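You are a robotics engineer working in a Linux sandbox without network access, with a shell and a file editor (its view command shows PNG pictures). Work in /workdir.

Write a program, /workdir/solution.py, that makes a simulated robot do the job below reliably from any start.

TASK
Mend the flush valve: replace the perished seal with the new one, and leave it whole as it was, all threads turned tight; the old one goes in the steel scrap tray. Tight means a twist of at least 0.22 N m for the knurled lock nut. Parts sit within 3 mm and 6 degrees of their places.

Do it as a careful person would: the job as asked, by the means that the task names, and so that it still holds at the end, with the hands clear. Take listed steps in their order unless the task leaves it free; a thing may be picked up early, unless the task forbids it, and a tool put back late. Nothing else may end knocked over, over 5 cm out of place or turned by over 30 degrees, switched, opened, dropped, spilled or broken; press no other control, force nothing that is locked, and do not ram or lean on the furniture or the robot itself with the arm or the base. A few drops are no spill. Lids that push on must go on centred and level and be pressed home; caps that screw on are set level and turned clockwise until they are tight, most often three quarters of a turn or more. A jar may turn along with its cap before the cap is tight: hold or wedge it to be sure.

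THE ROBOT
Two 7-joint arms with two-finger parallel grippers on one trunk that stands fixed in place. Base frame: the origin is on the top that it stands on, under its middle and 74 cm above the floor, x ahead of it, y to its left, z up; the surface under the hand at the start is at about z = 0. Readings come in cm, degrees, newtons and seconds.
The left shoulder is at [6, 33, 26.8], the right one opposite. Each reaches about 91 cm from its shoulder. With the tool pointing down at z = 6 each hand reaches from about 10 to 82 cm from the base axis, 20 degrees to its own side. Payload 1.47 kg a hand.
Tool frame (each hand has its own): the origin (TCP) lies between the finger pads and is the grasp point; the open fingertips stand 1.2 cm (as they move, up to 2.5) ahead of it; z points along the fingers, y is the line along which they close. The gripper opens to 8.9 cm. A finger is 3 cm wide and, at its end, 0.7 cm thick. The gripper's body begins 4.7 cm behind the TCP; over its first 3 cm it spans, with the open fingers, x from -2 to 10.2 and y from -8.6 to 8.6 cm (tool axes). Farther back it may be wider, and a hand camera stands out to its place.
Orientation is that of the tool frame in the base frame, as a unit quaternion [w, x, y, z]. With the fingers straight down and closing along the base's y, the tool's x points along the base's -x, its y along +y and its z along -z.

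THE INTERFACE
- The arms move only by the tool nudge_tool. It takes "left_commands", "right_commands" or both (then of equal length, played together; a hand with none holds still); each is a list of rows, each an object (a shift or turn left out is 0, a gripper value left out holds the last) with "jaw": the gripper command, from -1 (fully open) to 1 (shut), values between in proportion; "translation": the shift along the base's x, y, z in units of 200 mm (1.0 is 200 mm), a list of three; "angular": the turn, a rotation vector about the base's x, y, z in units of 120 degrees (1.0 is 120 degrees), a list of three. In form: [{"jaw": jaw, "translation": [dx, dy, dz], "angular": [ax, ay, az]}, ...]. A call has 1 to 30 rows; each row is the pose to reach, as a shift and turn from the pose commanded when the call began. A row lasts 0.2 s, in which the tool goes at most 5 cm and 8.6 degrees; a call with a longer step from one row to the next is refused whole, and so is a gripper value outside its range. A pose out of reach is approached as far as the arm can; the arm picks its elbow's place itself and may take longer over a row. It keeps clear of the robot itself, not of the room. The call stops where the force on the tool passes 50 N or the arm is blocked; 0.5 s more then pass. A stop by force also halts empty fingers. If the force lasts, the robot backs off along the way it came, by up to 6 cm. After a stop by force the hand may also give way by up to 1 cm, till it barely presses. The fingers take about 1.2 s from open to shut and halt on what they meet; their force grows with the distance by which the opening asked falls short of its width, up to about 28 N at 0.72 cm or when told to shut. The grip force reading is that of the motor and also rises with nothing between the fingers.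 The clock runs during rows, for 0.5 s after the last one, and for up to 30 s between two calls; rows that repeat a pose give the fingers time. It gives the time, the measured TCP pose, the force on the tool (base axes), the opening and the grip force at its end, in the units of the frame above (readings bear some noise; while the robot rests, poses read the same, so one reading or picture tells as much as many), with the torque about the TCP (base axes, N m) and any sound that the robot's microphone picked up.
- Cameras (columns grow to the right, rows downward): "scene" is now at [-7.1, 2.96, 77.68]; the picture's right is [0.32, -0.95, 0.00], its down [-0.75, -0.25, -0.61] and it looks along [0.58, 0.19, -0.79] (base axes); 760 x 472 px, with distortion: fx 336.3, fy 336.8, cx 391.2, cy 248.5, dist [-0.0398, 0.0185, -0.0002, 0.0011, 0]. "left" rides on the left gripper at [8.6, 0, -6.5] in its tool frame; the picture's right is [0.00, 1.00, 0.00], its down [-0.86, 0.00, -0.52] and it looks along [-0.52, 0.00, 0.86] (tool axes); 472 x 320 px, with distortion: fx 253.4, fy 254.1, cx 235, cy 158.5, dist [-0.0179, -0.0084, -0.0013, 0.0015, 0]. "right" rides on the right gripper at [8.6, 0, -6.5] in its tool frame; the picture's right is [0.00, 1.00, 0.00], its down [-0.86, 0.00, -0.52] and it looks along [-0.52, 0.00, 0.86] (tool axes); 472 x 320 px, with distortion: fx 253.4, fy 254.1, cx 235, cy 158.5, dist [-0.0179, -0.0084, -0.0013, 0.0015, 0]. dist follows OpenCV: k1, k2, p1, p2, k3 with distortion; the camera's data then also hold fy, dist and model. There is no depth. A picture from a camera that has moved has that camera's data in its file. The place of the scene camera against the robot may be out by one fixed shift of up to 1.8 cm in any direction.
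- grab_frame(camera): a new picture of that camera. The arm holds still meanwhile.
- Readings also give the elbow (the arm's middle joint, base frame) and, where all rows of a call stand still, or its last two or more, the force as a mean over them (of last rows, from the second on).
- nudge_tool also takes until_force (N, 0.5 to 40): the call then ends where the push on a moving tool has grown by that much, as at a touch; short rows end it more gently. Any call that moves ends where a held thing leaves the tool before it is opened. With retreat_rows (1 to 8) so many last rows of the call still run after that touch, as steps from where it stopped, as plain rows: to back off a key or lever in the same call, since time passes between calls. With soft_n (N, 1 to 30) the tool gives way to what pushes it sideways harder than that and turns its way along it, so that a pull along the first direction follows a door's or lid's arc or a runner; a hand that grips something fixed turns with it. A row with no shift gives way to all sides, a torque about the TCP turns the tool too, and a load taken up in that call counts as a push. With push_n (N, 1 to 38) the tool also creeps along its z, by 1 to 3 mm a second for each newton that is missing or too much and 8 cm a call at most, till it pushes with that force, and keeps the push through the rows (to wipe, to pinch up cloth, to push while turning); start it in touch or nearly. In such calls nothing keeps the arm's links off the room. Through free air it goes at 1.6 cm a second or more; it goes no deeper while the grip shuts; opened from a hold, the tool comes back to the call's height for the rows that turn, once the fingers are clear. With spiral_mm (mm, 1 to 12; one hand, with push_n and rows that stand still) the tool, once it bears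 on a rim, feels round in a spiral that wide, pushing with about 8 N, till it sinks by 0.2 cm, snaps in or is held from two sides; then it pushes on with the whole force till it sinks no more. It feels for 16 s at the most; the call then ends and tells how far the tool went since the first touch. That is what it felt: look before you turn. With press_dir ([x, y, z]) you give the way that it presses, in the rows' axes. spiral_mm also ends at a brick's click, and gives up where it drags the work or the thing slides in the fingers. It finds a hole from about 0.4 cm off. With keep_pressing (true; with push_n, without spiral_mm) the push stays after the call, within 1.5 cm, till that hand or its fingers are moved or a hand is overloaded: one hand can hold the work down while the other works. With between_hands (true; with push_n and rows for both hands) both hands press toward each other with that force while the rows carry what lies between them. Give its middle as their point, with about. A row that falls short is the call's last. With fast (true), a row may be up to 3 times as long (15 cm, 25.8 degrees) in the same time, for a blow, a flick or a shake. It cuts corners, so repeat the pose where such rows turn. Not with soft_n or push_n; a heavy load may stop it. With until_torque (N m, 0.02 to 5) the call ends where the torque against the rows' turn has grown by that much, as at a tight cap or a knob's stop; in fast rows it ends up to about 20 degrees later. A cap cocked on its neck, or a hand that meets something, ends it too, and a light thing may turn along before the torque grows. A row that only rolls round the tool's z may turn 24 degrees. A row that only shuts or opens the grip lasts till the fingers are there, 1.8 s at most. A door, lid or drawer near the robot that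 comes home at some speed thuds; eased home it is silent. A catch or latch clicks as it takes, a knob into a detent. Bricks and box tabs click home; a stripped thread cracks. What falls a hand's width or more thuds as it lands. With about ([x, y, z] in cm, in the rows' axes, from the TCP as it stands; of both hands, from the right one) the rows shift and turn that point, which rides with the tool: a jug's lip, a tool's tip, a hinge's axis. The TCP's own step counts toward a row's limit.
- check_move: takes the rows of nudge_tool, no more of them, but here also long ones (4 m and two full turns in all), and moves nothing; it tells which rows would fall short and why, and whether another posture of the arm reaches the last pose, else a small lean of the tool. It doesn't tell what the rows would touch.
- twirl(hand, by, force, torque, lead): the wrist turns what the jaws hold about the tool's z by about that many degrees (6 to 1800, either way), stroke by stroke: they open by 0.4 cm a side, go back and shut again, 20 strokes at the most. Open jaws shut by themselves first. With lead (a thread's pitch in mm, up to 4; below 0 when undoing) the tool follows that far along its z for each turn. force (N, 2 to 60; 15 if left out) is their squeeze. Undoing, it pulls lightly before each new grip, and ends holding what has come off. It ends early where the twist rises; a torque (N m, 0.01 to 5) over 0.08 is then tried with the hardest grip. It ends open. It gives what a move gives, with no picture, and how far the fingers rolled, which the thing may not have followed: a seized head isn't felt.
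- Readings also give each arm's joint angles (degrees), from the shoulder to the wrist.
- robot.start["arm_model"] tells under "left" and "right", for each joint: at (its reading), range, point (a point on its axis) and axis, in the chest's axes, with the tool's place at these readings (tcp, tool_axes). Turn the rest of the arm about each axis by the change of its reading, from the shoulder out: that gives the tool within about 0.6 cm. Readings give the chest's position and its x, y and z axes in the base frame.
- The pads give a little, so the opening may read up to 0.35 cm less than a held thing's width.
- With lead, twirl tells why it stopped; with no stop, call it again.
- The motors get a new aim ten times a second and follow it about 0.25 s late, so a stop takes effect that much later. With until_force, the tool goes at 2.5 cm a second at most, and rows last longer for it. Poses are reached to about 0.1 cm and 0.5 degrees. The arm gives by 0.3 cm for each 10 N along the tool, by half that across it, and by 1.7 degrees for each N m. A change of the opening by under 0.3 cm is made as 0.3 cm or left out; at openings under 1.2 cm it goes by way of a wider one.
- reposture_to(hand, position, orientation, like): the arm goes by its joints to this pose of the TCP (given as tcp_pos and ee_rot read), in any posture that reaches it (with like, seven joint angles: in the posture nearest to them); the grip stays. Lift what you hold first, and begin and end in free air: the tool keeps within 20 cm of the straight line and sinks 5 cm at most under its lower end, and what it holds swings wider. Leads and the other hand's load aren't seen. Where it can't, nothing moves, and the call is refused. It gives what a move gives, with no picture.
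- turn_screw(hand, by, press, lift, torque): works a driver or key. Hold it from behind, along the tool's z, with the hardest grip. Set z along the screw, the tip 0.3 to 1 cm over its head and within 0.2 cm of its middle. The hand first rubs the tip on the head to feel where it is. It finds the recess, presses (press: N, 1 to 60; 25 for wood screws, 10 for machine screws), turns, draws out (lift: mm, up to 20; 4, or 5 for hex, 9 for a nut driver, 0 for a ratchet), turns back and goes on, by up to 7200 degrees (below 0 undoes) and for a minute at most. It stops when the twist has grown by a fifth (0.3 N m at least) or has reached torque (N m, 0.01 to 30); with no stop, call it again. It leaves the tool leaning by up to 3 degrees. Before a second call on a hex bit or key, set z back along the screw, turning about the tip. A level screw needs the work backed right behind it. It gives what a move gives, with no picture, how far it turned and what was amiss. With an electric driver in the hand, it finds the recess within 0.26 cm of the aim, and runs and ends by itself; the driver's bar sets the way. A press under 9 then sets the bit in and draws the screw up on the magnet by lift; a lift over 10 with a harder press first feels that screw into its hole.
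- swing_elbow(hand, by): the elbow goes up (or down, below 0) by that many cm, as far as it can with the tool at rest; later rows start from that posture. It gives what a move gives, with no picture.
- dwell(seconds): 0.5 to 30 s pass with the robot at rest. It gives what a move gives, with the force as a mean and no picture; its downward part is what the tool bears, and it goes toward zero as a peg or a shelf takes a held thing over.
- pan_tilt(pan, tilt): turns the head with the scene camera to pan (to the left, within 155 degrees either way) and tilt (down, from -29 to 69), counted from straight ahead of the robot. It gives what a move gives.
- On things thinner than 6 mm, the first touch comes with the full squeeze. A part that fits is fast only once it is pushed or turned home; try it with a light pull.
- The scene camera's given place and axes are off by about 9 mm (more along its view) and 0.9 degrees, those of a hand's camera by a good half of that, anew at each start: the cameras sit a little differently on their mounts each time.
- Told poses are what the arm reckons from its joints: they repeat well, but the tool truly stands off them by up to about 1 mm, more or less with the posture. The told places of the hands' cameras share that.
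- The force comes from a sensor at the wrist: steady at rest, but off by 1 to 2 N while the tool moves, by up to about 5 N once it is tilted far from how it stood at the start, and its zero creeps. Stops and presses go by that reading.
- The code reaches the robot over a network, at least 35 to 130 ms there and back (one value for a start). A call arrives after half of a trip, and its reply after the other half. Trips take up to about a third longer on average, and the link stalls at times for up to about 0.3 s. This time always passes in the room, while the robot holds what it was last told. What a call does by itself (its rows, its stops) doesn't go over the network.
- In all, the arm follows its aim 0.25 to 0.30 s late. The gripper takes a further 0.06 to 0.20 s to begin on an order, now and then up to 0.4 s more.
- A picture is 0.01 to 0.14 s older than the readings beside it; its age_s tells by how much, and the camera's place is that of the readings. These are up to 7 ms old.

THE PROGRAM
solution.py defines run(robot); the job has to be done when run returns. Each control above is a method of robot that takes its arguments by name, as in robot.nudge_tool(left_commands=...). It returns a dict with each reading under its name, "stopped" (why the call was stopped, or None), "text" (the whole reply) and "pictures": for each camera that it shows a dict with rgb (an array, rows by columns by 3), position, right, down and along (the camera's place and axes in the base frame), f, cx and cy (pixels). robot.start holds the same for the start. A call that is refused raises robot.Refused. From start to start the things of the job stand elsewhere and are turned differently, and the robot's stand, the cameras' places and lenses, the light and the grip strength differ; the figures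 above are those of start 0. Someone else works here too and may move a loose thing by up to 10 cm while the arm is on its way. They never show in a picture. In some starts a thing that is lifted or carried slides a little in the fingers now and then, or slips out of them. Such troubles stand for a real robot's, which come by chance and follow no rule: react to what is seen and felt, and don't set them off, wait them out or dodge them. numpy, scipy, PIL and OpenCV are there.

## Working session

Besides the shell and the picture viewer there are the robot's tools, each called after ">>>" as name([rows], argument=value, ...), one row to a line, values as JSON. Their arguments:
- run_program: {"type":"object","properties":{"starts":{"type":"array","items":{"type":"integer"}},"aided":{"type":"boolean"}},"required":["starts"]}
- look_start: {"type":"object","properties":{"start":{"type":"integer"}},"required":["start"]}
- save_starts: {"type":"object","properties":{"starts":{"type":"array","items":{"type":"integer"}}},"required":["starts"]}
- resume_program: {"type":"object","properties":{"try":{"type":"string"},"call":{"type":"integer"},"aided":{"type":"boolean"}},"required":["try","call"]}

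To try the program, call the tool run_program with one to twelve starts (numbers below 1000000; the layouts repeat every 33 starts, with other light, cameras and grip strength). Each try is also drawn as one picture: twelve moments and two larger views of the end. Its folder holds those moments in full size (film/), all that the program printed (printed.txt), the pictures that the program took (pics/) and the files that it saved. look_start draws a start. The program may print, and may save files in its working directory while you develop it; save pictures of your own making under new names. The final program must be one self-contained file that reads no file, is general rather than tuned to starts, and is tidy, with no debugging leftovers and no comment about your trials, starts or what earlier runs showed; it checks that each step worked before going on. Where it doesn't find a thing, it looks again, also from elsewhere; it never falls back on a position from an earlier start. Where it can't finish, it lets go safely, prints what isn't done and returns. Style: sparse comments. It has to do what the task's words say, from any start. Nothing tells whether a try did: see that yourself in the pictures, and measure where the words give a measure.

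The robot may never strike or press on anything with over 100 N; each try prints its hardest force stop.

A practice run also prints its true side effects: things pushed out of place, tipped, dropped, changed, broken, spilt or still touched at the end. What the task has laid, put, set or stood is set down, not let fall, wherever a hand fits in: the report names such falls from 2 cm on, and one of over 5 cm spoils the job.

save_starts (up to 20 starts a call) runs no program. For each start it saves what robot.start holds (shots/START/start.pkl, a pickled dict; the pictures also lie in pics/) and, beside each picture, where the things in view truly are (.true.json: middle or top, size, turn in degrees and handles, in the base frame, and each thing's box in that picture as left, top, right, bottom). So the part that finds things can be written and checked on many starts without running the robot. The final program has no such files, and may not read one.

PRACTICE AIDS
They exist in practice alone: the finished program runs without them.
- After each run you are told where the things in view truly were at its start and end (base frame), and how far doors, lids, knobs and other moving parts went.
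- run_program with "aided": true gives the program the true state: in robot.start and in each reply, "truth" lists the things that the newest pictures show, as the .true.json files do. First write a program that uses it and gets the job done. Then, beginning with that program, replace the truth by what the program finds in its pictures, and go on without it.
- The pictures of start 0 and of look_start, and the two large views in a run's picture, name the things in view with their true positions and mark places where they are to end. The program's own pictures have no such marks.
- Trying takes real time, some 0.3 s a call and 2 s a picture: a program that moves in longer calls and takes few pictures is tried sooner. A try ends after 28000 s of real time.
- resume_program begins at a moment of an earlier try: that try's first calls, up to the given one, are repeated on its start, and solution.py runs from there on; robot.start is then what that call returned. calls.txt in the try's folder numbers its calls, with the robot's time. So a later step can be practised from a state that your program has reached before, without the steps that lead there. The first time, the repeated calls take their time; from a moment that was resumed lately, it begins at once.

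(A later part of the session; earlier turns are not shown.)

```bash
cd /workdir && cat src/d_*.py src/e_*.py
```

```text
class Thing:
    def __init__(self, name, shape, place=None):
        self.name, self.shape, self.place = name, shape, place
        self.just_found = False

    @property
    def top(self):
        return max(c[2] for c in self.shape)

    @property
    def bottom(self):
        return min(c[1] for c in self.shape)

    @property
    def radius(self):
        return max(c[0] for c in self.shape)

    def gap(self, spheres):
        """Room between the spheres and the thing, leaving out its flat foot."""
        out, gaps = norm(spheres[..., :2] - self.place), np.full(spheres.shape[:-1], 100.0)
        for r, _, z1, _ in self.shape:
            if z1 > 1.3:
                gaps = np.minimum(gaps, np.hypot(np.maximum(out - r, 0), np.maximum(spheres[..., 2] - z1, 0)))
        return gaps - spheres[..., 3]


class Part(Thing):
    """A piece of the valve; the pads take it at the height middle, with the hand at one of the pitches."""

    def __init__(self, name, seated, width, middle, pitches):
        super().__init__(name, standing(seated))
        self.seated, self.seat, self.length = seated, min(c[1] for c in seated), self.top
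        self.width, self.middle, self.pitches = width, middle, pitches
        self.thin = self.length < 1
        self.spread = width + (1.3 if self.thin else 2.0)
        self.azimuth = self.azimuth_at_valve = None
        self.guises = [standing(seated, -self.length / 2)]
        self.grasp(pitches[0])

    def grasp(self, pitch, flush=False):
        """Sets the TCP hold above the underside and behind the axis; flush fingers end level with the underside."""
        sine, cosine = np.sin(np.radians(pitch)), np.cos(np.radians(pitch))
        self.pitch, self.flush = pitch, flush
        self.hold, self.behind = self.middle + 1.25 * sine, 1.25 * cosine
        tip, corner = tip_ahead(self.width), FINGER_CORNER * np.clip(4 * cosine, -1, 1)
        self.finger_depth = tip * sine + corner * cosine
        if flush:
            self.hold, self.behind = self.finger_depth, tip * cosine - corner * sine

    def in_tool(self, points):
        return (points - [-self.behind, 0, self.hold]) @ hand_axes(0.0, self.pitch)

    def spheres(self):
        rows = [(z, r) for r, z0, z1, _ in standing(self.seated) for z in np.arange(min(z0 + r / 2, z1), z1 + 0.01, 2.5)]
        heights, radii = np.array(rows).T
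        return np.column_stack([self.in_tool(heights[:, None] * UP), radii + 0.2])

    def hulls(self):
        return [self.in_tool(corners) for corners in hulls_of(standing(self.seated))]


def disc(radius):
    line = np.arange(-int(radius), int(radius) + 1)
    return np.hypot(*np.meshgrid(line, line)) <= radius


class Room:
    """The table's outline, and a height map of all on it that the hand cameras haven't seen to be bare top."""

    CELL, LAYERS = 1.5, 19

    def __init__(self):
        self.cells = np.stack(np.meshgrid(np.arange(-81, 120, self.CELL), np.arange(-120, 120, self.CELL),
                                          indexing="ij"), -1)
        self.wood = np.zeros(self.cells.shape[:2], bool)
        self.looked = np.zeros_like(self.wood)
        self.known = np.zeros_like(self.wood)
        self.empty = np.zeros(self.wood.shape + (self.LAYERS,), bool)
        self.centre, self.sides, self.half = np.zeros(2), np.eye(2), np.array([30.0, 45.0])
        self.back, self.distance, self.bare, self.bulky = np.zeros(2), None, None, None

    def floor_points(self, mask):
        return np.column_stack([self.cells[mask], np.zeros(mask.sum())])

    def outline(self, views):
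        everywhere, covered = np.ones_like(self.wood), np.zeros_like(self.wood)
        for view in views:
            index, seen = view.pixels(self.floor_points(everywhere))
            self.wood |= (view.classes["wood"][index] & seen).reshape(self.wood.shape)
            covered |= seen.reshape(self.wood.shape)
        labels, count = ndimage.label(ndimage.binary_dilation(ndimage.binary_opening(self.wood, disc(2)), disc(3)))
        near = np.bincount(labels[norm(self.cells) < 45], minlength=count + 1)[1:]
        if not near.any():
            raise Failed("the table top can't be seen")
        top = self.wood & (labels == near.argmax() + 1)
        centre, size, angle = cv2.minAreaRect(self.cells[top].astype(np.float32))
        self.centre, self.half, self.sides = np.array(centre), np.array(size) / 2, turn(angle * UP)[:2, :2]
        # A wall may stand close behind the long side where the bulky things are kept.
        across = self.sides[:, self.half.argmin()]
        clutter = self.cells[covered & ~self.wood & (self.beyond(self.cells) < -3)]
        self.back = across * np.sign(((clutter - self.centre) @ across).sum())

    def beyond(self, points):
        return (np.abs((points[..., :2] - self.centre) @ self.sides) - self.half).max(-1)

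    def carve(self, view, valve):
        todo = (self.beyond(self.cells) < 4) & ~self.empty.all(-1)
        points = self.floor_points(todo)[:, None] + np.arange(self.LAYERS)[:, None] * self.CELL * UP
        index, seen = view.pixels(points)
        rays = view.eye() - points
        seen &= rays[..., 2] > 0.5 * norm(rays)
        wood = cv2.morphologyEx(view.classes["wood"].astype(np.uint8), cv2.MORPH_OPEN, np.ones((5, 5), np.uint8))
        self.empty[todo] |= seen & (wood[index] > 0)
        seen, rays = seen[:, 0], rays[:, 0]
        if valve.place is not None:
            seen &= cast(valve.shape, view.eye() - at(valve.place, 0), -rays, -1.5)[1] < 0
        self.looked[todo] |= seen & (rays[:, 2] > 0.7 * norm(rays))

    def explain(self, place, radius):
        self.known |= norm(self.cells - place[:2]) < radius

    def unclear(self):
        return (self.beyond(self.cells) < -2) & ~self.empty[..., 0] & ~self.known

    def settle(self):
        unclear = self.unclear()
        cores = ndimage.binary_opening(unclear & self.looked, disc(1.5)) | ndimage.binary_opening(unclear, disc(4))
        solid = unclear & ndimage.binary_dilation(cores, disc(2))
        solid |= ndimage.binary_closing(solid, disc(2)) & ~self.known
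        layers = np.where(self.empty.all(-1), 0, self.LAYERS - np.argmin(self.empty[..., ::-1], -1))
        height = layers * (solid | (self.beyond(self.cells) > 12))
        self.distance = self.CELL * (ndimage.distance_transform_edt(
            np.arange(self.LAYERS + 8) >= height[..., None]).astype(np.float32) - 0.5)
        self.bare = self.CELL * ndimage.distance_transform_edt(self.empty[..., 0] & ~solid)
        self.bulky = ndimage.binary_erosion(solid & self.looked, disc(2))

    def is_open(self, places):
        index = np.rint((places - self.cells[0, 0]) / self.CELL).astype(int).clip(0, np.array(self.bulky.shape) - 1)
        return (self.beyond(places) < 1) & ~self.bulky[tuple(index.T)]

    def gap(self, spheres):
        index = (spheres[..., :3] - at(self.cells[0, 0], self.CELL / 2)) / self.CELL
        above = self.CELL * np.maximum(index[..., 2] - self.distance.shape[2] + 1, 0)
        things = ndimage.map_coordinates(self.distance, np.moveaxis(index, -1, 0), order=1, mode="nearest") + above
        wall = self.half.min() + 11 - (spheres[..., :2] - self.centre) @ self.back
        return np.minimum(things, wall) - spheres[..., 3]


def sphere_gap(a, b):
    """Least gap from any sphere of a (..., m, 4) to any of b (..., n, 4)."""
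    square = (a[..., :3] ** 2).sum(-1)[..., None] + (b[..., :3] ** 2).sum(-1)[..., None, :] \
        - 2 * a[..., :3] @ np.swapaxes(b[..., :3], -1, -2)
    return (np.sqrt(np.maximum(square, 0)) - a[..., 3, None] - b[..., None, :, 3]).min((-1, -2))


class Way:
    """A checked run of hand poses at one azimuth, with the postures that the arm will take."""

    def __init__(self, azimuth, postures, cost):
        self.azimuth, self.postures, self.cost = azimuth, postures, cost


class Rig:
    """Readings, pictures, straight moves and planned travel of both arms."""

    def __init__(self, robot):
        self.robot, self.state = robot, dict(robot.start)
        self.arms = {hand: Kinematics(robot.start, hand) for hand in HANDS}
        self.palettes = {camera: Palette() for camera in HANDS + ("scene",)}
        self.mounts = {camera: np.zeros(6) for camera in self.palettes}
        self.room, self.things = Room(), []
        self.hand, self.load = "left", None
        self.aims = {hand: (self.position(hand), self.axes(hand)) for hand in HANDS}
        self.random = np.random.default_rng(0)

    def call(self, control, **arguments):
        reply = getattr(self.robot, control)(**arguments)
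        self.state.update(reply)
        return reply

    def read(self, name, hand=None):
        return np.array(self.state[f"{hand or self.hand}_{name}"], float)

    def position(self, hand=None):
        return self.read("tcp_pos", hand)

    def axes(self, hand=None):
        return from_quat(self.read("ee_rot", hand))

    def posture(self, hand=None):
        return self.read("joint angles", hand)

    def opening(self, hand=None):
        return float(self.read("opening", hand))

    def push(self):
        return self.read("force")[2]

    def give(self, force):
        return self.arms[self.hand].give(self.posture()) @ force

    @property
    def aim(self):
        return self.aims[self.hand][0]

    def note_aim(self, position, axes, stopped):
        """Rows count from the commanded pose, which is the one asked for unless the arm didn't get there."""
        yielded = self.give(self.read("force")) * (not stopped)
        if stopped or norm(self.position() - position) > 0.3 + 1.3 * norm(yielded) \
                or norm(turn_between(axes, self.axes())) > 3.5:
            position, axes = self.position() - yielded * (norm(self.read("force")) > 5), self.axes()
        self.aims[self.hand] = position, axes

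    def body(self, hand):
        return self.arms[hand].spheres(self.posture(hand), self.opening(hand))

    def other(self):
        return HANDS[1 - HANDS.index(self.hand)]

    def view(self, camera, picture):
        spheres = [MAST[:-2]] + [self.body(hand)[:len(LINKS) if hand == camera else None] for hand in HANDS]
        hulls = []
        if camera != "scene":
            hulls = finger_hulls(self.opening(camera))
            if self.load and camera == self.hand:
                hulls += self.load.hulls()
            hulls = [self.position(camera) + hull @ self.axes(camera).T for hull in hulls]
        return View(picture, self.palettes[camera], self.mounts[camera], np.vstack(spheres), hulls)

    def look(self, camera=None):
        camera = camera or self.hand
        return self.view(camera, self.call("grab_frame", camera=camera)["pictures"][camera])

    def rows(self, rows, **options):
        """Plays (shift, turn, opening or None) rows; tells whether the call was stopped."""
        commands = []
        for shift, rotation, width in rows:
            commands.append({"translation": (np.ones(3) * shift / 20).tolist(),
                             "angular": (np.ones(3) * rotation / 120).tolist()})
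            if width is not None:
                commands[-1]["jaw"] = float(np.clip(1 - 2 * width / 8.9, -1, 1))
        stopped = bool(self.call("nudge_tool", **{self.hand + "_commands": commands}, **options)["stopped"])
        self.note_aim(self.aim + rows[-1][0], turn(np.ones(3) * rows[-1][1]) @ self.aims[self.hand][1], stopped)
        return stopped

    def grip(self, width):
        self.rows([(0, 0, width)])

    def move(self, position, axes=None, width=None, step=4.0, **options):
        shift = position - self.aim
        rotation = np.zeros(3) if axes is None else turn_between(self.aims[self.hand][1], axes)
        count = int(np.clip(np.ceil(max(norm(shift) / step, norm(rotation) / 8.0)), 1, 30))
        return self.rows([(shift * k / count, rotation * k / count, width) for k in range(1, count + 1)], **options)

    def go_to_height(self, z, **options):
        return self.move(at(self.aim, z), **options)

    def clearance(self, q, opening, skip=(), alone=False):
        """For each posture the least room to spare, and how far the arm stands out over the table's edge."""
        arm = self.arms[self.hand]
        spheres = arm.spheres(q, opening)
        moving, outer = spheres[..., 5:, :], spheres[..., 17:, :]
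        lowest = (moving[..., :-4, 2] - moving[..., :-4, 3]).min(-1)
        if self.load:
            p, r = arm.pose(q)
            held = self.load.spheres()
            centres = p[..., None, :] + held[:, :3] @ np.swapaxes(r, -1, -2)
            held = np.concatenate([centres, np.broadcast_to(held[:, 3:], centres.shape[:-1] + (1,))], -1)
            moving, outer = np.concatenate([moving, held], -2), np.concatenate([outer, held], -2)
        overhang = (self.room.beyond(moving) + moving[..., 3]).max(-1)
        gaps = [8 * lowest, 28 - overhang, self.room.gap(moving[..., 3:, :]).min(-1) - 1.0,
                np.minimum(q - arm.low, arm.high - q).min(-1) - 4,
                sphere_gap(moving, MAST) - 1.2, sphere_gap(outer, spheres[..., :9, :]) - 0.8,
                sphere_gap(moving, self.body(self.other())[:5 if alone else None]) - 3.0]
        gaps += [thing.gap(moving).min(-1) - 0.8 for thing in self.things if thing not in skip]
        return np.min(gaps, 0), overhang

    def reach(self, points, axes):
        """Postures for the poses, with the elbow upright and swung to either side: (pose numbers, postures)."""
        arm = self.arms[self.hand]
        wrist = points - 24.7 * axes[..., 2] - arm.shoulder
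        seeds = np.tile([0.0, -10, 0, 110, 0, 80, 0], (len(points), 1))
        seeds[:, 0] = arm.side * np.degrees(np.arctan2(wrist[:, 1], wrist[:, 0]))
        seeds[:, 6] = turn_between(np.swapaxes(axes, 1, 2), np.swapaxes(arm.pose(seeds)[1], 1, 2))[:, 2] * arm.side
        upright = arm.solve(seeds, points, axes, 14, swivel=0.0)[0]
        swung = np.vstack([upright + [-s, 0, s, 0, 0, 0, 0] for s in (0, -35, 35)])
        q, good = arm.solve(swung, np.tile(points, (3, 1)), np.tile(axes, (3, 1, 1)), 12)
        q[:, 6] = wrap(q[:, 6])
        return np.flatnonzero(good) % len(points), q[good]

    def ways(self, keys, azimuths, opening, skip=(), alone=False):
        """Ways through keys of (point, distance behind it, distance aside, pitch), cheapest first."""
        arm, azimuths = self.arms[self.hand], np.asarray(azimuths, float)
        keys = np.array([[*point, *rest] for point, *rest in keys])
        steps = [keys[0]]
        for a, b in zip(keys, keys[1:]):
            count = int(np.ceil(max(norm(b[:5] - a[:5]) / 4.5, abs(b[5] - a[5]) / 12, 1)))
            steps += list(np.linspace(a, b, count + 1)[1:])

        def poses(step):
            return step[:3] - step[3] * heading(azimuths) + step[4] * heading(azimuths + 90), hand_axes(azimuths, step[5])

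        index, q = self.reach(*poses(steps[0])) if len(azimuths) else ([], None)
        if not len(index):
            return []
        azimuths, postures, good = azimuths[index], [q], np.ones(len(q), bool)
        for step in steps[1:]:
            q, reached = arm.solve(q, *poses(step), 6)
            good &= reached & (np.abs(q - postures[-1]).max(1) < 35) & (q[:, 3] > 25)
            postures.append(q)
        postures = np.stack(postures, 1)
        gap, overhang = self.clearance(postures, opening, skip, alone)
        gap = gap.min(1)
        cost = 6 * (4 - np.minimum(gap, 4)) + 30 * (gap < 0) + 0.25 * np.maximum(overhang.max(1) - 8, 0) \
            + np.abs(postures[:, 0] - self.posture()).max(1) / 50 + np.abs(postures[:, 0, 2]) / 20
        return [Way(azimuths[i], postures[i], cost[i]) for i in np.argsort(cost) if good[i] and gap[i] > -0.7]

    def roll_room(self, q, sign, opening, skip, alone=False):
        """How far the hand can roll about the vertical from each of the postures q."""
        arm, postures, good = self.arms[self.hand], [q], [np.ones(len(q), bool)]
        p, r = arm.pose(q)
        while good[-1].any():
            angle = sign * 10.0 * len(postures)
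            q, reached = arm.solve(q, p, turn(angle * UP) @ r, 3)
            postures.append(q)
            # The arm may leave more of the roll to its last joint than this solution does.
            wrist = 0.4 * q[:, 6] + 0.6 * (postures[0][:, 6] - angle * arm.side)
            swing = np.abs(q - postures[0])[:, :6].max(1)
            good.append(good[-1] & reached & (wrist * sign * arm.side > -170) & (swing < 45))
        postures, good = np.array(postures), np.array(good)
        gap = np.full(good.shape, -np.inf)
        gap[good] = self.clearance(postures[good], opening, skip, alone)[0]
        return 10.0 * (np.argmax(gap < np.minimum(0, gap[0] - 0.05), 0) - 1)

    def waypoints(self, ends):
        """Postures above the two ends, and others strewn between those."""
        arm, raised, levels = self.arms[self.hand], ends, []
        points, axes = arm.pose(ends)
        for z in (14, 20, 27, 35, 42, 50):
            lifted, good = arm.solve(raised, np.maximum(points, [-1e3, -1e3, z]), axes, 15)
            raised = np.where(good[:, None], lifted, raised)
            levels.append(raised)
        pairs = np.array(levels)[self.random.integers(0, len(levels), 500)]
        strewn = pairs[:, 0] + self.random.uniform(0, 1, (500, 1)) * (pairs[:, 1] - pairs[:, 0])
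        strewn += self.random.normal(0, [16, 16, 16, 16, 12, 12, 35], strewn.shape)
        return np.vstack([np.unique(np.vstack(levels).round(), axis=0), strewn])

    def route(self, goal):
        """The quickest chain of straight joint moves that keeps clear, or None."""
        arm, opening = self.arms[self.hand], self.opening()
        ends = np.array([self.posture(), goal])
        needed = min(self.clearance(ends, opening)[0].min() - 0.15, 1.5)
        flattest = max(arm.pose(ends)[1][:, 2, 2].max() + 0.15, -0.5)

        def passable(a, b):
            line = np.linspace(a, b, int(np.abs(b - a).max() / 3) + 2)
            p, r = arm.pose(line)
            if p[:, 2].min() < min(p[0, 2], p[-1, 2]) - 3 or r[:, 2, 2].max() > flattest:
                return False
            return self.clearance(line, opening)[0].min() >= needed

        if passable(*ends):
            return [goal]
        nodes = self.waypoints(ends)
        usable = (self.clearance(nodes, opening)[0] > needed + 0.1) & (arm.pose(nodes)[1][:, 2, 2] < flattest - 0.1)
        nodes = np.vstack([ends, nodes[usable][:90]])
        apart = np.abs(nodes[:, None] - nodes)
        cost = 40 + apart.max(-1) + 0.1 * apart.sum(-1)
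        cost[0, 1] = cost[1, 0] = 0
        checked = set()
        for attempt in range(1200):
            before = csgraph.dijkstra(cost, indices=1, return_predecessors=True)[1]
            if before[0] < 0:
                return None
            path = [0]
            while path[-1] != 1:
                path.append(before[path[-1]])
            for i, k in sorted(set(zip(path, path[1:])) - checked):
                if not passable(nodes[i], nodes[k]):
                    cost[i, k] = cost[k, i] = 0
                    break
                checked.add((i, k))
            else:
                return list(nodes[path[1:]])
        return None

    def travel(self, goal):
        """Goes to a posture by the joints; tells whether it got there."""
        arm, route = self.arms[self.hand], self.route(goal)
        if route is None:
            return False
        while route:
            start = self.posture()
            p = arm.pose(np.linspace(start, route[0], 9))[0]
            if norm(p - np.linspace(p[0], p[-1], 9)).max() > 17:
                route.insert(0, (start + route[0]) / 2)
                continue
            q = route.pop(0)
            if np.abs(q - start).max() < 0.5:
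                continue
            p, r = arm.pose(q)
            try:
                reply = self.call("reposture_to", hand=self.hand, position=p.tolist(), orientation=to_quat(r),
                                  like=q.tolist())
            except self.robot.Refused:
                if np.abs(q - start).max() < 20:
                    return False
                route[:0] = [(start + q) / 2, q]
                continue
            self.note_aim(p, r, bool(reply["stopped"]))
            self.check_load()
            if reply["stopped"] or norm(self.position() - p) > 1.0:
                return False
        return True

    def enter(self, ways):
        for way in ways[:6]:
            if self.travel(way.postures[0]):
                return way
        return None

    def check_load(self):
        if self.load and self.opening() < self.load.width - 0.7:
            part, self.load = self.load, None
            part.place = self.position()[:2]
            raise Setback(f"the {part.name} slipped out of the fingers")
```

```bash
cd /workdir && cat src/f_*.py src/g_*.py
```

```text
AROUND = np.arange(0.0, 360.0, 15.0)
LIKELY, SURE = 0.8, 0.88


class Survey(Rig):
    """Finds the valve, the new seal and the tray, and maps what stands around them."""

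    def __init__(self, robot):
        super().__init__(robot)
        self.valve = Thing("valve", BASE + HOUSING + NUT)
        self.spare = Part("new seal", NEW_SEAL, 4.68, 0.71, (50.0,))
        self.spare.shape = standing(NEW_SEAL, PEG_SEAT)
        self.board = Thing("seal board", [(7.8, 0.0, 0.9, None), (2.0, 0.9, 2.8, None)])
        self.tray = Thing("scrap tray", [(np.hypot(*TRAY[:2]), 0.0, TRAY[2], None)])
        self.tray_yaw = 0.0
        self.score = {self.valve: 0.0, self.spare: 0.0, self.tray: 0.0}
        self.seen_close = set()

    def footings(self):
        return np.vstack([MAST[:4]] + [self.body(hand)[:2] for hand in HANDS])

    def places_for(self, thing, step):
        sure = self.score[thing] > 0.94
        places = grid_around(thing.place, 12, step) if sure else grid_around(self.room.centre, norm(self.room.half), step)
        taken = [(foot[:2], foot[3]) for foot in self.footings()]
        taken += [(t.place, t.radius) for t, score in self.score.items() if t is not thing and score > 0.94]
        free = self.room.beyond(places) < -2
        for place, radius in taken:
            free &= norm(places - place) > radius
        return places[free]

    def spot(self, view, close):
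        """Notes the things that a picture shows; a hand camera places them better than the scene camera."""
        for thing, best in self.score.items():
            if best > 0.94 and (thing in self.seen_close or not close):
                continue
            yaw = self.tray_yaw
            if thing is self.tray:
                score, place, yaw = view.find_tray(self.places_for(thing, 1.0), self.room)
            else:
                places = self.places_for(thing, 0.5)
                scores = view.find(thing.shape, poses_at(places))
                score, place = scores.max(), places[scores.argmax()]
            if score < 0.5:
                continue
            same = best > 0 and norm(place - thing.place) < 8
            if same and score > LIKELY and close != (thing in self.seen_close):
                better = close
            else:
                better = score > best
            if better:
                thing.place, self.tray_yaw = place, yaw
                self.seen_close -= {thing}
                self.seen_close |= {thing} if close and score > LIKELY else set()
            if better or same:
                self.score[thing] = max(score, best)

    def chart(self):
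        for foot in self.footings():
            self.room.explain(foot, foot[3] + 1.5)
        for thing, score in self.score.items():
            if score > LIKELY:
                self.room.explain(thing.place, thing.radius + (1.0 if thing in self.seen_close else 3.0))
        self.room.settle()

    def raise_hands(self):
        for self.hand in HANDS:
            if self.aim[2] < 35:
                self.go_to_height(36.0)

    def high_postures(self, pitch, azimuths):
        shoulder = self.arms[self.hand].shoulder
        places = np.vstack([shoulder[:2] + ring(r, 0, n)[:, :2] for r, n in ((24, 12), (38, 16), (52, 20))])
        places = places[self.room.beyond(places) < -3]
        points = np.repeat(np.column_stack([places, np.full(len(places), 38.0)]), len(azimuths), 0)
        q = self.reach(points, hand_axes(np.tile(azimuths, len(places)), pitch))[1]
        return q[(np.abs(q[:, 2]) < 3) & (np.abs(q[:, 0]) < 150)]

    def lookouts(self, postures, points, weights):
        """(worth, posture) for this hand: how much of the wanted table its camera would see from there."""
        arm = self.arms[self.hand]
        gap, overhang = self.clearance(postures, self.opening())
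        limit = max(self.clearance(self.posture(), self.opening())[1], 16)
        bodies, found = np.vstack([MAST, self.body(self.other())]), []
        for q in postures[(gap > 1.5) & (overhang <= limit)]:
            p, r = arm.pose(q)
            eye = p + r @ [8.6, 0, -6.5]
            rays = (points - eye) / norm(points - eye)[:, None]
            across, down, along = (rays @ r @ [[0, -0.86, -0.52], [1, 0, 0], [0, -0.52, 0.86]]).T
            seen = (np.abs(across) < 0.85 * along) & (down > -0.58 * along) & (down < 0.2 * along) & (rays[:, 2] < -0.74)
            spheres = np.vstack([bodies, arm.spheres(q, 8.9)[:len(LINKS)]])
            ahead = rays[seen] @ (spheres[:, :3] - eye).T
            hidden = (ahead > 0) & (((spheres[:, :3] - eye) ** 2).sum(1) - ahead ** 2 < (spheres[:, 3] + 0.5) ** 2)
            seconds = 3 + np.abs(q - self.posture()).max() / 50
            area = weights[seen][~hidden.any(1)].sum()
            found.append((area / seconds, area, self.hand, q))
        return found

    def wanted(self):
        """Table cells worth a look, and the worth of each in square centimetres."""
        room = self.room
        unseen = room.unclear() & ~room.looked
        weight = float(min(self.score.values()) < SURE) * ~room.wood
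        for thing, score in self.score.items():
            if score > 0:
                distance = norm(room.cells - thing.place)
                weight += (distance < (24 if thing is self.tray else 33)) * (score > LIKELY)
                weight += 3.0 * (distance < 7) * (thing not in self.seen_close)
        unseen[1::2], unseen[:, 1::2] = False, False
        unseen &= weight > 0
        return room.floor_points(unseen), weight[unseen] * (2 * room.CELL) ** 2

    def survey(self):
        views = [(camera, self.view(camera, picture)) for camera, picture in self.robot.start["pictures"].items()]
        self.raise_hands()
        pan = self.state["head pan, tilt"][0]
        for pan in np.array([110, 0, -110]) * (1 if pan > 0 else -1):
            self.call("pan_tilt", pan=float(pan), tilt=58.0 if pan else 48.0)
            views.append(("scene", self.look("scene")))
        self.room.outline([view for camera, view in views if camera == "scene"])
        for camera, view in views:
            self.spot(view, camera != "scene")
        for camera, view in views:
            if camera != "scene":
                self.room.carve(view, self.valve)
        postures = {}
        for self.hand in HANDS:
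            postures[self.hand] = self.high_postures(102.0, AROUND[::4])
        for attempt in range(16):
            self.room.known[:] = False
            self.chart()
            missing = [thing.name for thing, score in self.score.items() if score < LIKELY]
            points, weights = self.wanted()
            options = []
            for self.hand in HANDS:
                options += [o for o in self.lookouts(postures[self.hand], points, weights) if o[1] > 70]
            if not options and missing:
                self.room.looked[:] = False
                continue
            for _, _, self.hand, q in sorted(options, key=lambda o: -o[0])[:8]:
                postures[self.hand] = postures[self.hand][np.abs(postures[self.hand] - q).max(1) > 1]
                if self.travel(q):
                    view = self.look()
                    self.spot(view, True)
                    self.room.carve(view, self.valve)
                    break
            else:
                break
        missing = [thing.name for thing, score in self.score.items() if score < LIKELY]
        if missing:
            raise Failed("not found: " + ", ".join(missing))
        self.room.known[:] = False
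        self.chart()


class Seeker(Survey):
    """Measures things from close by, and looks for those that have been moved or have fallen."""

    def open_places(self, thing, centre, reach, step):
        places = grid_around(centre, reach, step)
        free = self.room.is_open(places)
        taken = [(foot[:2], foot[3] + 1) for foot in self.footings()]
        taken += [(t.place, min(t.radius, 2.9) + 1) for t in self.things if t not in (thing, self.board, self.tray)]
        for place, radius in taken:
            free &= norm(places - place) > radius
        return places[free]

    def others(self, thing):
        return [t for t in self.things if t is not thing and t is not self.board]

    def locate(self, thing, view=None, reach=13.0):
        """Looks for a standing thing around its last known place and measures where it stands."""
        view = view or self.look()
        if thing is self.tray:
            score, place, yaw = view.find_tray(self.open_places(thing, thing.place, reach, 0.6), self.room)
            if score > 0.7:
                thing.place, self.tray_yaw = place, yaw
            return score > 0.7
        view.expect(self.others(thing))
        poses = poses_at(self.open_places(thing, thing.place, reach, 0.4))
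        best = least = 0.55 if view.mount.any() else 0.42
        for pose in peaks(poses, view.find(thing.shape, poses), 0.6, 3):
            pose, sharpness = fit_edges([view], thing.shape, view.snap(thing.shape, pose, 1.2), [0, 1], (3, 2))
            score = sharpness * view.find(thing.shape, pose[None])[0]
            if score > best:
                best, thing.place = score, pose[:2]
        return best > least

    def face(self, place):
        x, y, z = at(place, 0) - self.robot.start["pictures"]["scene"]["position"]
        tilt = np.degrees(np.arctan2(-z, np.hypot(x, y)))
        self.call("pan_tilt", pan=float(np.clip(np.degrees(np.arctan2(y, x)), -150, 150)), tilt=float(min(tilt, 68)))

    def scout(self, near, count):
        """Yields views of the table from high up, first those that show most around the place."""
        points = poses_at(self.open_places(None, near, 50, 3.0))[:, :3]
        points = np.vstack([points, at(near, 0) + ring(2, 8, 8)])
        weights = np.exp(-norm(points[:, :2] - near) / 9)
        postures = self.high_postures(102.0, AROUND[::3])
        for attempt in range(count):
            for option in sorted(self.lookouts(postures, points, weights), key=lambda o: -o[0])[:8]:
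                postures = postures[np.abs(postures - option[3]).max(1) > 1]
                if self.travel(option[3]):
                    view = self.look()
                    weights[view.pixels(points[:, None] + ring(4, 2, 6))[1].all(1)] *= 0.08
                    yield view
                    break

    def close_views(self, place, top):
        views, azimuths = [], AROUND[::2]
        for count in range(2):
            for above, behind, pitch in ((9, 0, 90), (18, 0, 90), (12, 6, 65), (20, 12, 60)):
                way = self.enter(self.ways([(at(place, top + above), behind, 0.0, pitch)], azimuths, self.opening()))
                if way:
                    views.append(self.look())
                    azimuths = azimuths[np.abs(wrap(azimuths - way.azimuth)) > (80 if pitch == 90 else 50)]
                    break
        return views

    def search(self, thing):
        for view in self.scout(thing.place, 6):
            if self.locate(thing, view, 24.0):
                thing.just_found = True
                return
        raise Setback(f"the {thing.name} can't be found")

    def resting_poses(self, part, centre, reach):
        """Standing or lying on the table, or caught on the rod."""
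        half, places = part.length / 2, self.open_places(part, centre, reach, 0.6 if part.length < 2 else 1.0)
        poses = [poses_at(places, half)]
        if not part.thin:
            poses += [poses_at(places, part.radius, 90 * heading(a)[:2]) for a in range(0, 360, 30 if half < 1 else 20)]
        if part.seated is not OLD_SEAL and norm(self.valve.place - centre) < reach:
            poses += [poses_at([self.valve.place], z + half) for z in np.arange(part.seat, ROD_TOP + 0.5, 0.5)]
            if half > 1:
                poses.append(poses_at(self.valve.place, 12) + self.random.uniform(-1, 1, (8000, 5)) * [8, 8, 8, 70, 70])
        return np.vstack(poses)

    def fit_part(self, part, views, centre):
        """The pose of the part's middle that best explains the views: (score, pose, number of its guise)."""
        poses, fits = self.resting_poses(part, centre, 10.0), [(0.0, None, 0)]
        for pose in peaks(poses, likeness(views, part.guises[0], poses), 0.5, 3):
            for number, shape in enumerate(part.guises):
                pose = fit_colours(views, shape, pose, self.random) if len(views) > 1 else pose
                fit, sharpness = fit_edges(views, shape, pose, [0, 1, 2, 3, 4][:5 if len(views) > 1 else 2], (6, 4, 2))
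                fits.append((sharpness * likeness(views, shape, fit[None])[0], fit, number))
        return max(fits, key=lambda fit: fit[0])

    def hunt(self, part):
        """Looks for a part that may stand, lie or lean anywhere; gives its pose and guise, or None."""
        dismissed = []
        for view in self.scout(part.place, 8):
            view.expect(self.others(part))
            poses = self.resting_poses(part, part.place, 45.0)
            poses = poses[view.pixels(poses[:, :3])[1]]
            for guess in peaks(poses, view.find(part.guises[0], poses), 0.72, 2):
                if sum(norm(guess[:2] - place) < 3.5 for place in dismissed) > 1:
                    continue
                size = np.hypot(part.radius, part.length / 2)
                self.things.append(Thing(part.name, [(size, 0.0, max(guess[2] + size, part.length), None)], guess[:2]))
                views = self.close_views(guess, self.things[-1].top)
                self.things.pop()
                for close in views:
                    close.expect(self.others(part))
                score, pose, guise = self.fit_part(part, views, guess[:2]) if views else (0, None, 0)
                if score > 0.6:
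                    return pose, guise
                dismissed.append(guess[:2])
        return None
```

```bash
cd /workdir && sed -n 1,330p src/h_*.py
```

```text
LEAD = 0.15 / 360
ROLL_SPREAD = 4.7
TIGHT, TWIST_AIM = 0.22, 0.34
PROBES = np.array([(0, 0), (1, 0), (-1, 0), (0, 1), (0, -1), (2, 0), (-2, 0), (1.3, 1.3), (-1.3, 1.3), (-1.3, -1.3),
                   (1.3, -1.3), (3, 0), (-3, 0)]) * 0.12


class Job(Seeker):
    def __init__(self, robot):
        super().__init__(robot)
        self.nut = Part("lock nut", NUT, 3.3, 1.45, (90.0,))
        self.housing = Part("housing", HOUSING, 5.77, 9.75, (90.0, 76.0, 64.0))
        self.tube = Part("overflow tube", TUBE, 2.39, 7.25, (90.0, 76.0, 64.0))
        self.old = Part("perished seal", OLD_SEAL, 4.68, 0.71, (50.0,))
        # The float may slide along a tube that has fallen over.
        self.tube.guises += [[(2.2, -4.5, -4.0, None), (1.2, -4.0, z, "pale"), (2.15, z, z + 3.6, "blue"),
                              (1.2, z + 3.6, 4.5, "pale")] for z in (-2.8, -1.6)]
        self.stack = [self.old, self.tube, self.housing, self.nut]
        self.reserved = None
        self.rest, self.unwound = np.zeros(3), 0.0

    def enlist(self, part, seated):
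        (self.stack if seated else self.things).append(part)
        self.restack()

    def unlist(self, part):
        self.stack = [p for p in self.stack if p is not part]
        self.things = [t for t in self.things if t is not part]
        self.restack()

    def restack(self):
        shown = self.stack[self.stack.index(self.housing):] if self.housing in self.stack else self.stack
        self.valve.shape = BASE + [c for part in shown for c in part.seated]

    def underfoot(self, thing):
        """The thing itself, and the low ones that it stands on or against."""
        return [thing] + [t for t in (self.board, self.tray) if norm(t.place - thing.place) < t.radius + 1]

    def looks(self, thing):
        """Groups of (height, behind, aside, pitch) to look down at a thing from; a load mustn't hide it."""
        if self.load in (self.housing, self.tube):
            return [[(ROD_TOP + 2.2 + self.load.hold, 0.0, aside, 90.0) for aside in (-10.0, 10.0)]]
        z = thing.top + 5.5
        return [[(z, 0.0, 0.0, 90.0)], [(z + 2, 3.0, 0.0, 72.0)], [(z + 10, 0.0, 0.0, 90.0)]]

    def part_ways(self, part, thing, bottom, azimuths=AROUND, alone=False):
        """Ways to look down at a thing, tilt the hand, go down to the part's place and lift it clear."""
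        skip, ways = self.underfoot(thing), []
        for group in self.looks(thing):
            for look, *stance in group:
                keys = [(at(thing.place, look), *stance)]
                keys += [(at(thing.place, z), part.behind, 0.0, part.pitch)
                         for z in (look, bottom + part.hold, ROD_TOP + 1.8 + part.hold)]
                ways += self.ways(keys, azimuths, part.spread, skip, alone)
            if ways:
                break
        return sorted(ways, key=lambda way: way.cost)

    def tray_ways(self, alone=False):
        keys = [(at(self.tray.place, 17.0), 7.0, 0.0, 60.0)]
        keys += [(at(self.tray.place, z), self.old.behind, 0.0, self.old.pitch) for z in (9.0, 1.4 + self.old.hold)]
        ways = self.ways(keys, AROUND, self.old.spread, [self.tray], alone)
        for way in ways:
            way.cost += 5 * abs(np.cos(np.radians(way.azimuth - self.tray_yaw)))
        return sorted(ways, key=lambda way: way.cost)

    def rolling_ways(self, alone=False):
        """Ways down to the nut, those first that leave the hand most room to roll there."""
        keys = [(at(self.valve.place, z), 0.0, 0.0, 90.0) for z in (ROD_TOP + 5.5, self.nut.seat + self.nut.hold)]
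        ways = self.ways(keys, AROUND[::2], ROLL_SPREAD, [self.valve], alone)
        if not ways:
            return []
        postures = np.array([way.postures[-1] for way in ways])
        rooms = sum(self.roll_room(postures, sign, ROLL_SPREAD, [self.valve], alone) for sign in (-1, 1))
        for way, room in zip(ways, rooms):
            way.cost = 0.3 * way.cost + 8000 / (room + 1)
        return sorted((way for way, room in zip(ways, rooms) if room >= 40), key=lambda way: way.cost)

    def high_ways(self):
        azimuths = [way.azimuth for way in self.rolling_ways()[:4]]
        return self.ways([(at(self.valve.place, 29.0), 0.0, 0.0, 90.0)], azimuths, self.opening())

    def choose_grasp(self, part, thing, alone=False):
        """Settles on the pitch that suits the part where it is and at the valve; gives the ways to it."""
        options, bottom = [], part.seat if thing is self.valve else part.bottom
        flush = part.thin and thing is part and abs(bottom - PEG_SEAT) > 0.01
        for pitch in part.pitches:
            part.grasp(pitch, flush)
            ways = self.part_ways(part, thing, bottom, alone=alone)
            onward = ways if thing is self.valve or len(part.pitches) < 2 else self.part_ways(part, self.valve, part.seat)
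            cost = (ways[0].cost + onward[0].cost) / 2 + 0.6 * (90 - pitch) if ways and onward else np.inf
            options.append((cost, pitch, ways))
        cost, pitch, ways = min(options, key=lambda option: option[0])
        part.grasp(pitch, flush)
        return ways if cost < np.inf else []

    def outlook(self, alone):
        """This hand's best ways to the old seal, the new one, the tray, the housing and the nut."""
        ways = [self.choose_grasp(self.old, self.valve, alone), self.choose_grasp(self.spare, self.spare, alone),
                self.tray_ways(alone), self.choose_grasp(self.housing, self.valve, alone)]
        rolling = all(ways) and self.rolling_ways(alone)
        return [w[0] for w in ways] + rolling[:8] if rolling else None

    def choose_arm(self):
        self.board.place = self.spare.place
        self.things = [self.valve, self.spare, self.board, self.tray]
        plans = []
        for self.hand in HANDS:
            ways = self.outlook(True)
            if ways:
                plans.append((sum(way.cost for way in ways[:5]), self.hand, ways))
        for _, worker, ways in sorted(plans, key=lambda plan: plan[0]):
            arm = self.arms[worker]
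            self.reserved = arm.spheres(np.vstack([way.postures for way in ways[:4]]), 6.0).reshape(-1, 4)
            between = [np.linspace(ways[0].postures[0], way.postures[0], 6) for way in ways[1:3]]
            swept = arm.spheres(np.vstack([way.postures[::3] for way in ways] + between), 6.0)[:, 5:].reshape(-1, 4)
            self.hand = HANDS[1 - HANDS.index(worker)]
            self.park(swept)
            self.hand = worker
            if self.outlook(False):
                return
        raise Failed("neither arm has a clear way to the valve, the new seal and the tray")

    def park(self, swept):
        postures = np.vstack([self.posture(), self.high_postures(90.0, AROUND[::4])])
        gap, overhang = self.clearance(postures, self.opening())
        spheres = self.arms[self.hand].spheres(postures, self.opening())[:, 9:]
        distance = np.array([sphere_gap(s, swept) for s in spheres])
        cost = np.abs(postures - postures[0]).max(1) / 40 - np.minimum(distance, 30) + 0.3 * np.maximum(overhang, 0)
        for i in np.argsort(cost):
            if i == 0 or (gap[i] > 2 and overhang[i] <= max(overhang[0], 16) and self.travel(postures[i])):
                return

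    def stand_over(self, thing, plan):
        """Takes the first pose of a planned way and follows the thing till it is seen under the hand."""
        for attempt in range(6):
            aim, way = thing.place, self.enter(plan())
            if way is None:
                raise Setback(f"no clear way to the {thing.name}")
            trusted, thing.just_found = thing.just_found, False
            if self.locate(thing) or trusted:
                if norm(thing.place - aim) < 1.5:
                    return way.azimuth
            elif isinstance(thing, Part):
                raise Setback(f"the {thing.name} isn't where it was left")
            else:
                self.search(thing)
            self.chart()
        raise Setback(f"the {thing.name} doesn't stay in one place")

    def stand_over_part(self, part, thing, bottom):
        def plan():
            first = part.azimuth or 0.0
            ways = self.part_ways(part, thing, bottom, first + AROUND)
            keep_turn = part.azimuth is not None and part in (self.housing, self.tube)
            return sorted(ways, key=lambda way: way.cost + 40 * (keep_turn and way.azimuth != first))

        return self.stand_over(thing, plan)

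    def lower(self, z, step=1.0):
        """Goes down to height z; tells whether it met something on the way."""
        last = np.inf
        for attempt in range(6):
            stopped = self.go_to_height(z, step=step, until_force=3.0)
            self.check_load()
            if not stopped:
                return False
            if self.aim[2] < z + 0.75 or self.aim[2] > last - 0.15:
                break
            last = self.aim[2]
        return True

    def touch_down(self, part, level):
        """Lowers the held part onto a surface; gives how far above the expected height it met something."""
        z = level + max(part.hold, part.finger_depth)
        self.go_to_height(z + 3.2)
        self.check_load()
        self.rest = self.read("force")
        touched = self.lower(z - 0.5, 0.4) or self.lower(z - 1.5, 0.4)
        return self.position()[2] - z if touched else np.inf

    def bear(self, push=0.0):
        """The shift after which the hand pushes straight down with this force."""
        return self.give(self.read("force") - self.rest - push * UP)

    def roll(self, angle, rate=24.0, start=0.0, lead=0.0, before=(), **options):
        count = max(1, int(np.ceil(abs(angle) / rate)))
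        rows = [(start + lead * turned * UP, turned * UP, None) for turned in np.linspace(0, angle, count + 1)[1:]]
        return self.rows(list(before) + rows, **options)

    def stroke(self, angle, rate, push, **options):
        """Turns the nut along its thread under a push that keeps the loose valve from turning with it."""
        azimuth, down, sign = azimuth_of(self.axes()), self.bear(push), np.sign(angle)
        stopped = self.roll(angle, rate, down, LEAD, [(down / 2, 0, None), (down, 0, None)], **options)
        self.unwound += sign * ((sign * (azimuth_of(self.axes()) - azimuth) + 5) % 360 - 5)
        return stopped

    def free_roll(self, sign):
        return self.roll_room(self.posture()[None], sign, ROLL_SPREAD, [self.valve])[0]

    def measure_valve(self):
        """Views from all round the valve show how the hand's camera sits, and then where the valve stands."""
        mount = self.mounts[self.hand]
        for attempt in range(4):
            mount[:] = 0
            self.stand_over(self.valve, self.high_ways)
            self.stand_over(self.valve, self.rolling_ways)
            views, places = [], []
            for leg in range(3):
                self.roll(self.free_roll(1) if leg == 0 else -self.free_roll(-1) / (3 - leg))
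                views.append(self.look())
                self.room.carve(views[-1], self.valve)
                if self.locate(self.valve, views[-1]):
                    places.append(self.valve.place)
            if len(places) == 3 and np.ptp(places, axis=0).max() < 3.0:
                self.valve.place, sharpness = calibrate(views, self.valve.shape, np.mean(places, 0))
                if sharpness > 0.82 - 0.04 * attempt and np.abs(mount).max() < 2.5:
                    return self.chart()
        raise Failed("the valve can't be measured")

    def follow_valve(self):
        """Measures the valve again; a small change is mostly the picture's own error."""
        known = self.valve.place
        found = self.locate(self.valve)
        if norm(self.valve.place - known) < 0.2:
            self.valve.place = 0.65 * known + 0.35 * self.valve.place
        return found

    def nut_height(self):
        return self.nut.seat + self.nut.hold + np.clip(LEAD * self.unwound, 0, 0.93)

    def shut_on(self, part):
        self.grip(0)
        return abs(self.opening() - part.width) < 0.3

    def regrip(self, sign):
        """Opens, rolls back as far as there is room, and shuts on the nut again."""
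        ease = self.bear()
        self.roll(-sign * self.free_roll(-sign), start=ease, before=[(ease, 0, None), (ease, 0, ROLL_SPREAD)])
        if self.free_roll(sign) >= 40 and self.follow_valve() and norm(self.valve.place - self.aim[:2]) < 0.9:
            self.move(at(self.valve.place, self.nut_height()), hand_axes(azimuth_of(self.axes())))
            self.rest = self.read("force")
            if self.shut_on(self.nut):
                return
        self.grip(self.nut.spread)
        self.go_to_height(ROD_TOP + 5.5)
        self.reach_nut(sign)

    def on_thread(self):
        """Pulls the nut a little: while it is on the thread, the valve's weight hangs on it."""
        self.rows([(self.bear(), 0, None)])
        z = self.aim[2]
        for pull in (0.15, 0.3, 0.5, 1.0):
            self.go_to_height(z + pull)
            if self.push() - self.rest[2] < -1.5:
                self.go_to_height(z, step=0.3)
                return True
        return False

    def reach_nut(self, sign):
        for attempt in range(4):
            known = self.valve.place
            self.stand_over(self.valve, self.rolling_ways)
            if norm(self.valve.place - known) < 0.2:
                self.valve.place = known
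            self.move(at(self.valve.place, ROD_TOP + 3.5), width=ROLL_SPREAD + 0.5)
            if not self.lower(self.nut_height()):
                self.roll(-sign * self.free_roll(-sign), before=[(0, 0, ROLL_SPREAD)])
                self.rest = self.read("force")
                if self.shut_on(self.nut):
                    return
            self.grip(self.nut.spread + 1)
            self.go_to_height(ROD_TOP + 5.5)
        raise Setback("the lock nut can't be gripped")

    def unscrew(self):
        self.reach_nut(1)
        for count in range(70):
            if self.unwound < 45:
                self.stroke(min(self.free_roll(1), 50.0), 6.0, 18.0)
            self.stroke(self.free_roll(1), 24.0, 10.0)
            if self.unwound > 360 * 4 and not self.on_thread():
                return self.lift(self.nut)
            if self.unwound > 360 * 14:
                break
            self.regrip(1)
        raise Failed("the lock nut doesn't come off")

    def lift(self, part):
        self.unlist(part)
        self.load = part
        self.go_to_height(ROD_TOP + 1.8 + part.hold, step=2.5)
        self.check_load()

    def close_in(self, part, z):
        """Goes down round the part and shuts; flush fingers first feel for the surface under it."""
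        self.rest = self.read("force")
        touched = self.lower(z + 1.0)
        if not touched:
            touched = self.lower(z - 0.8 * part.flush, 0.25 if part.flush else 1.0)
        if self.position()[2] > z + 0.8:
            return False
        if touched:
            advance = (tip_ahead(part.width) - tip_ahead(self.opening())) * -self.axes()[2, 2]
            self.rows([((self.bear()[2] + advance) * UP, 0, None)])
        if self.shut_on(part):
            return True
        self.grip(part.spread)
        return False

    def take(self, part):
        if part is self.nut and part in self.stack:
            return self.unscrew()
        for attempt in range(2):
            thing, bottom = (self.valve, part.seat) if part in self.stack else (part, part.bottom)
            self.choose_grasp(part, thing)
            part.azimuth = azimuth = self.stand_over_part(part, thing, bottom)
            if part is self.spare and bottom == PEG_SEAT:
                self.board.place = part.place
            look = self.position()[2]
            place = thing.place - part.behind * heading(azimuth)[:2]
            self.move(at(place, look - 1.5), hand_axes(azimuth, part.pitch), part.spread)
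            if abs(self.opening() - part.spread) > 0.4:
                self.grip(part.spread)
            self.move(at(place, look - 2.0))
            if self.close_in(part, bottom + part.hold):
                return self.lift(part)
            self.go_to_height(look)
```

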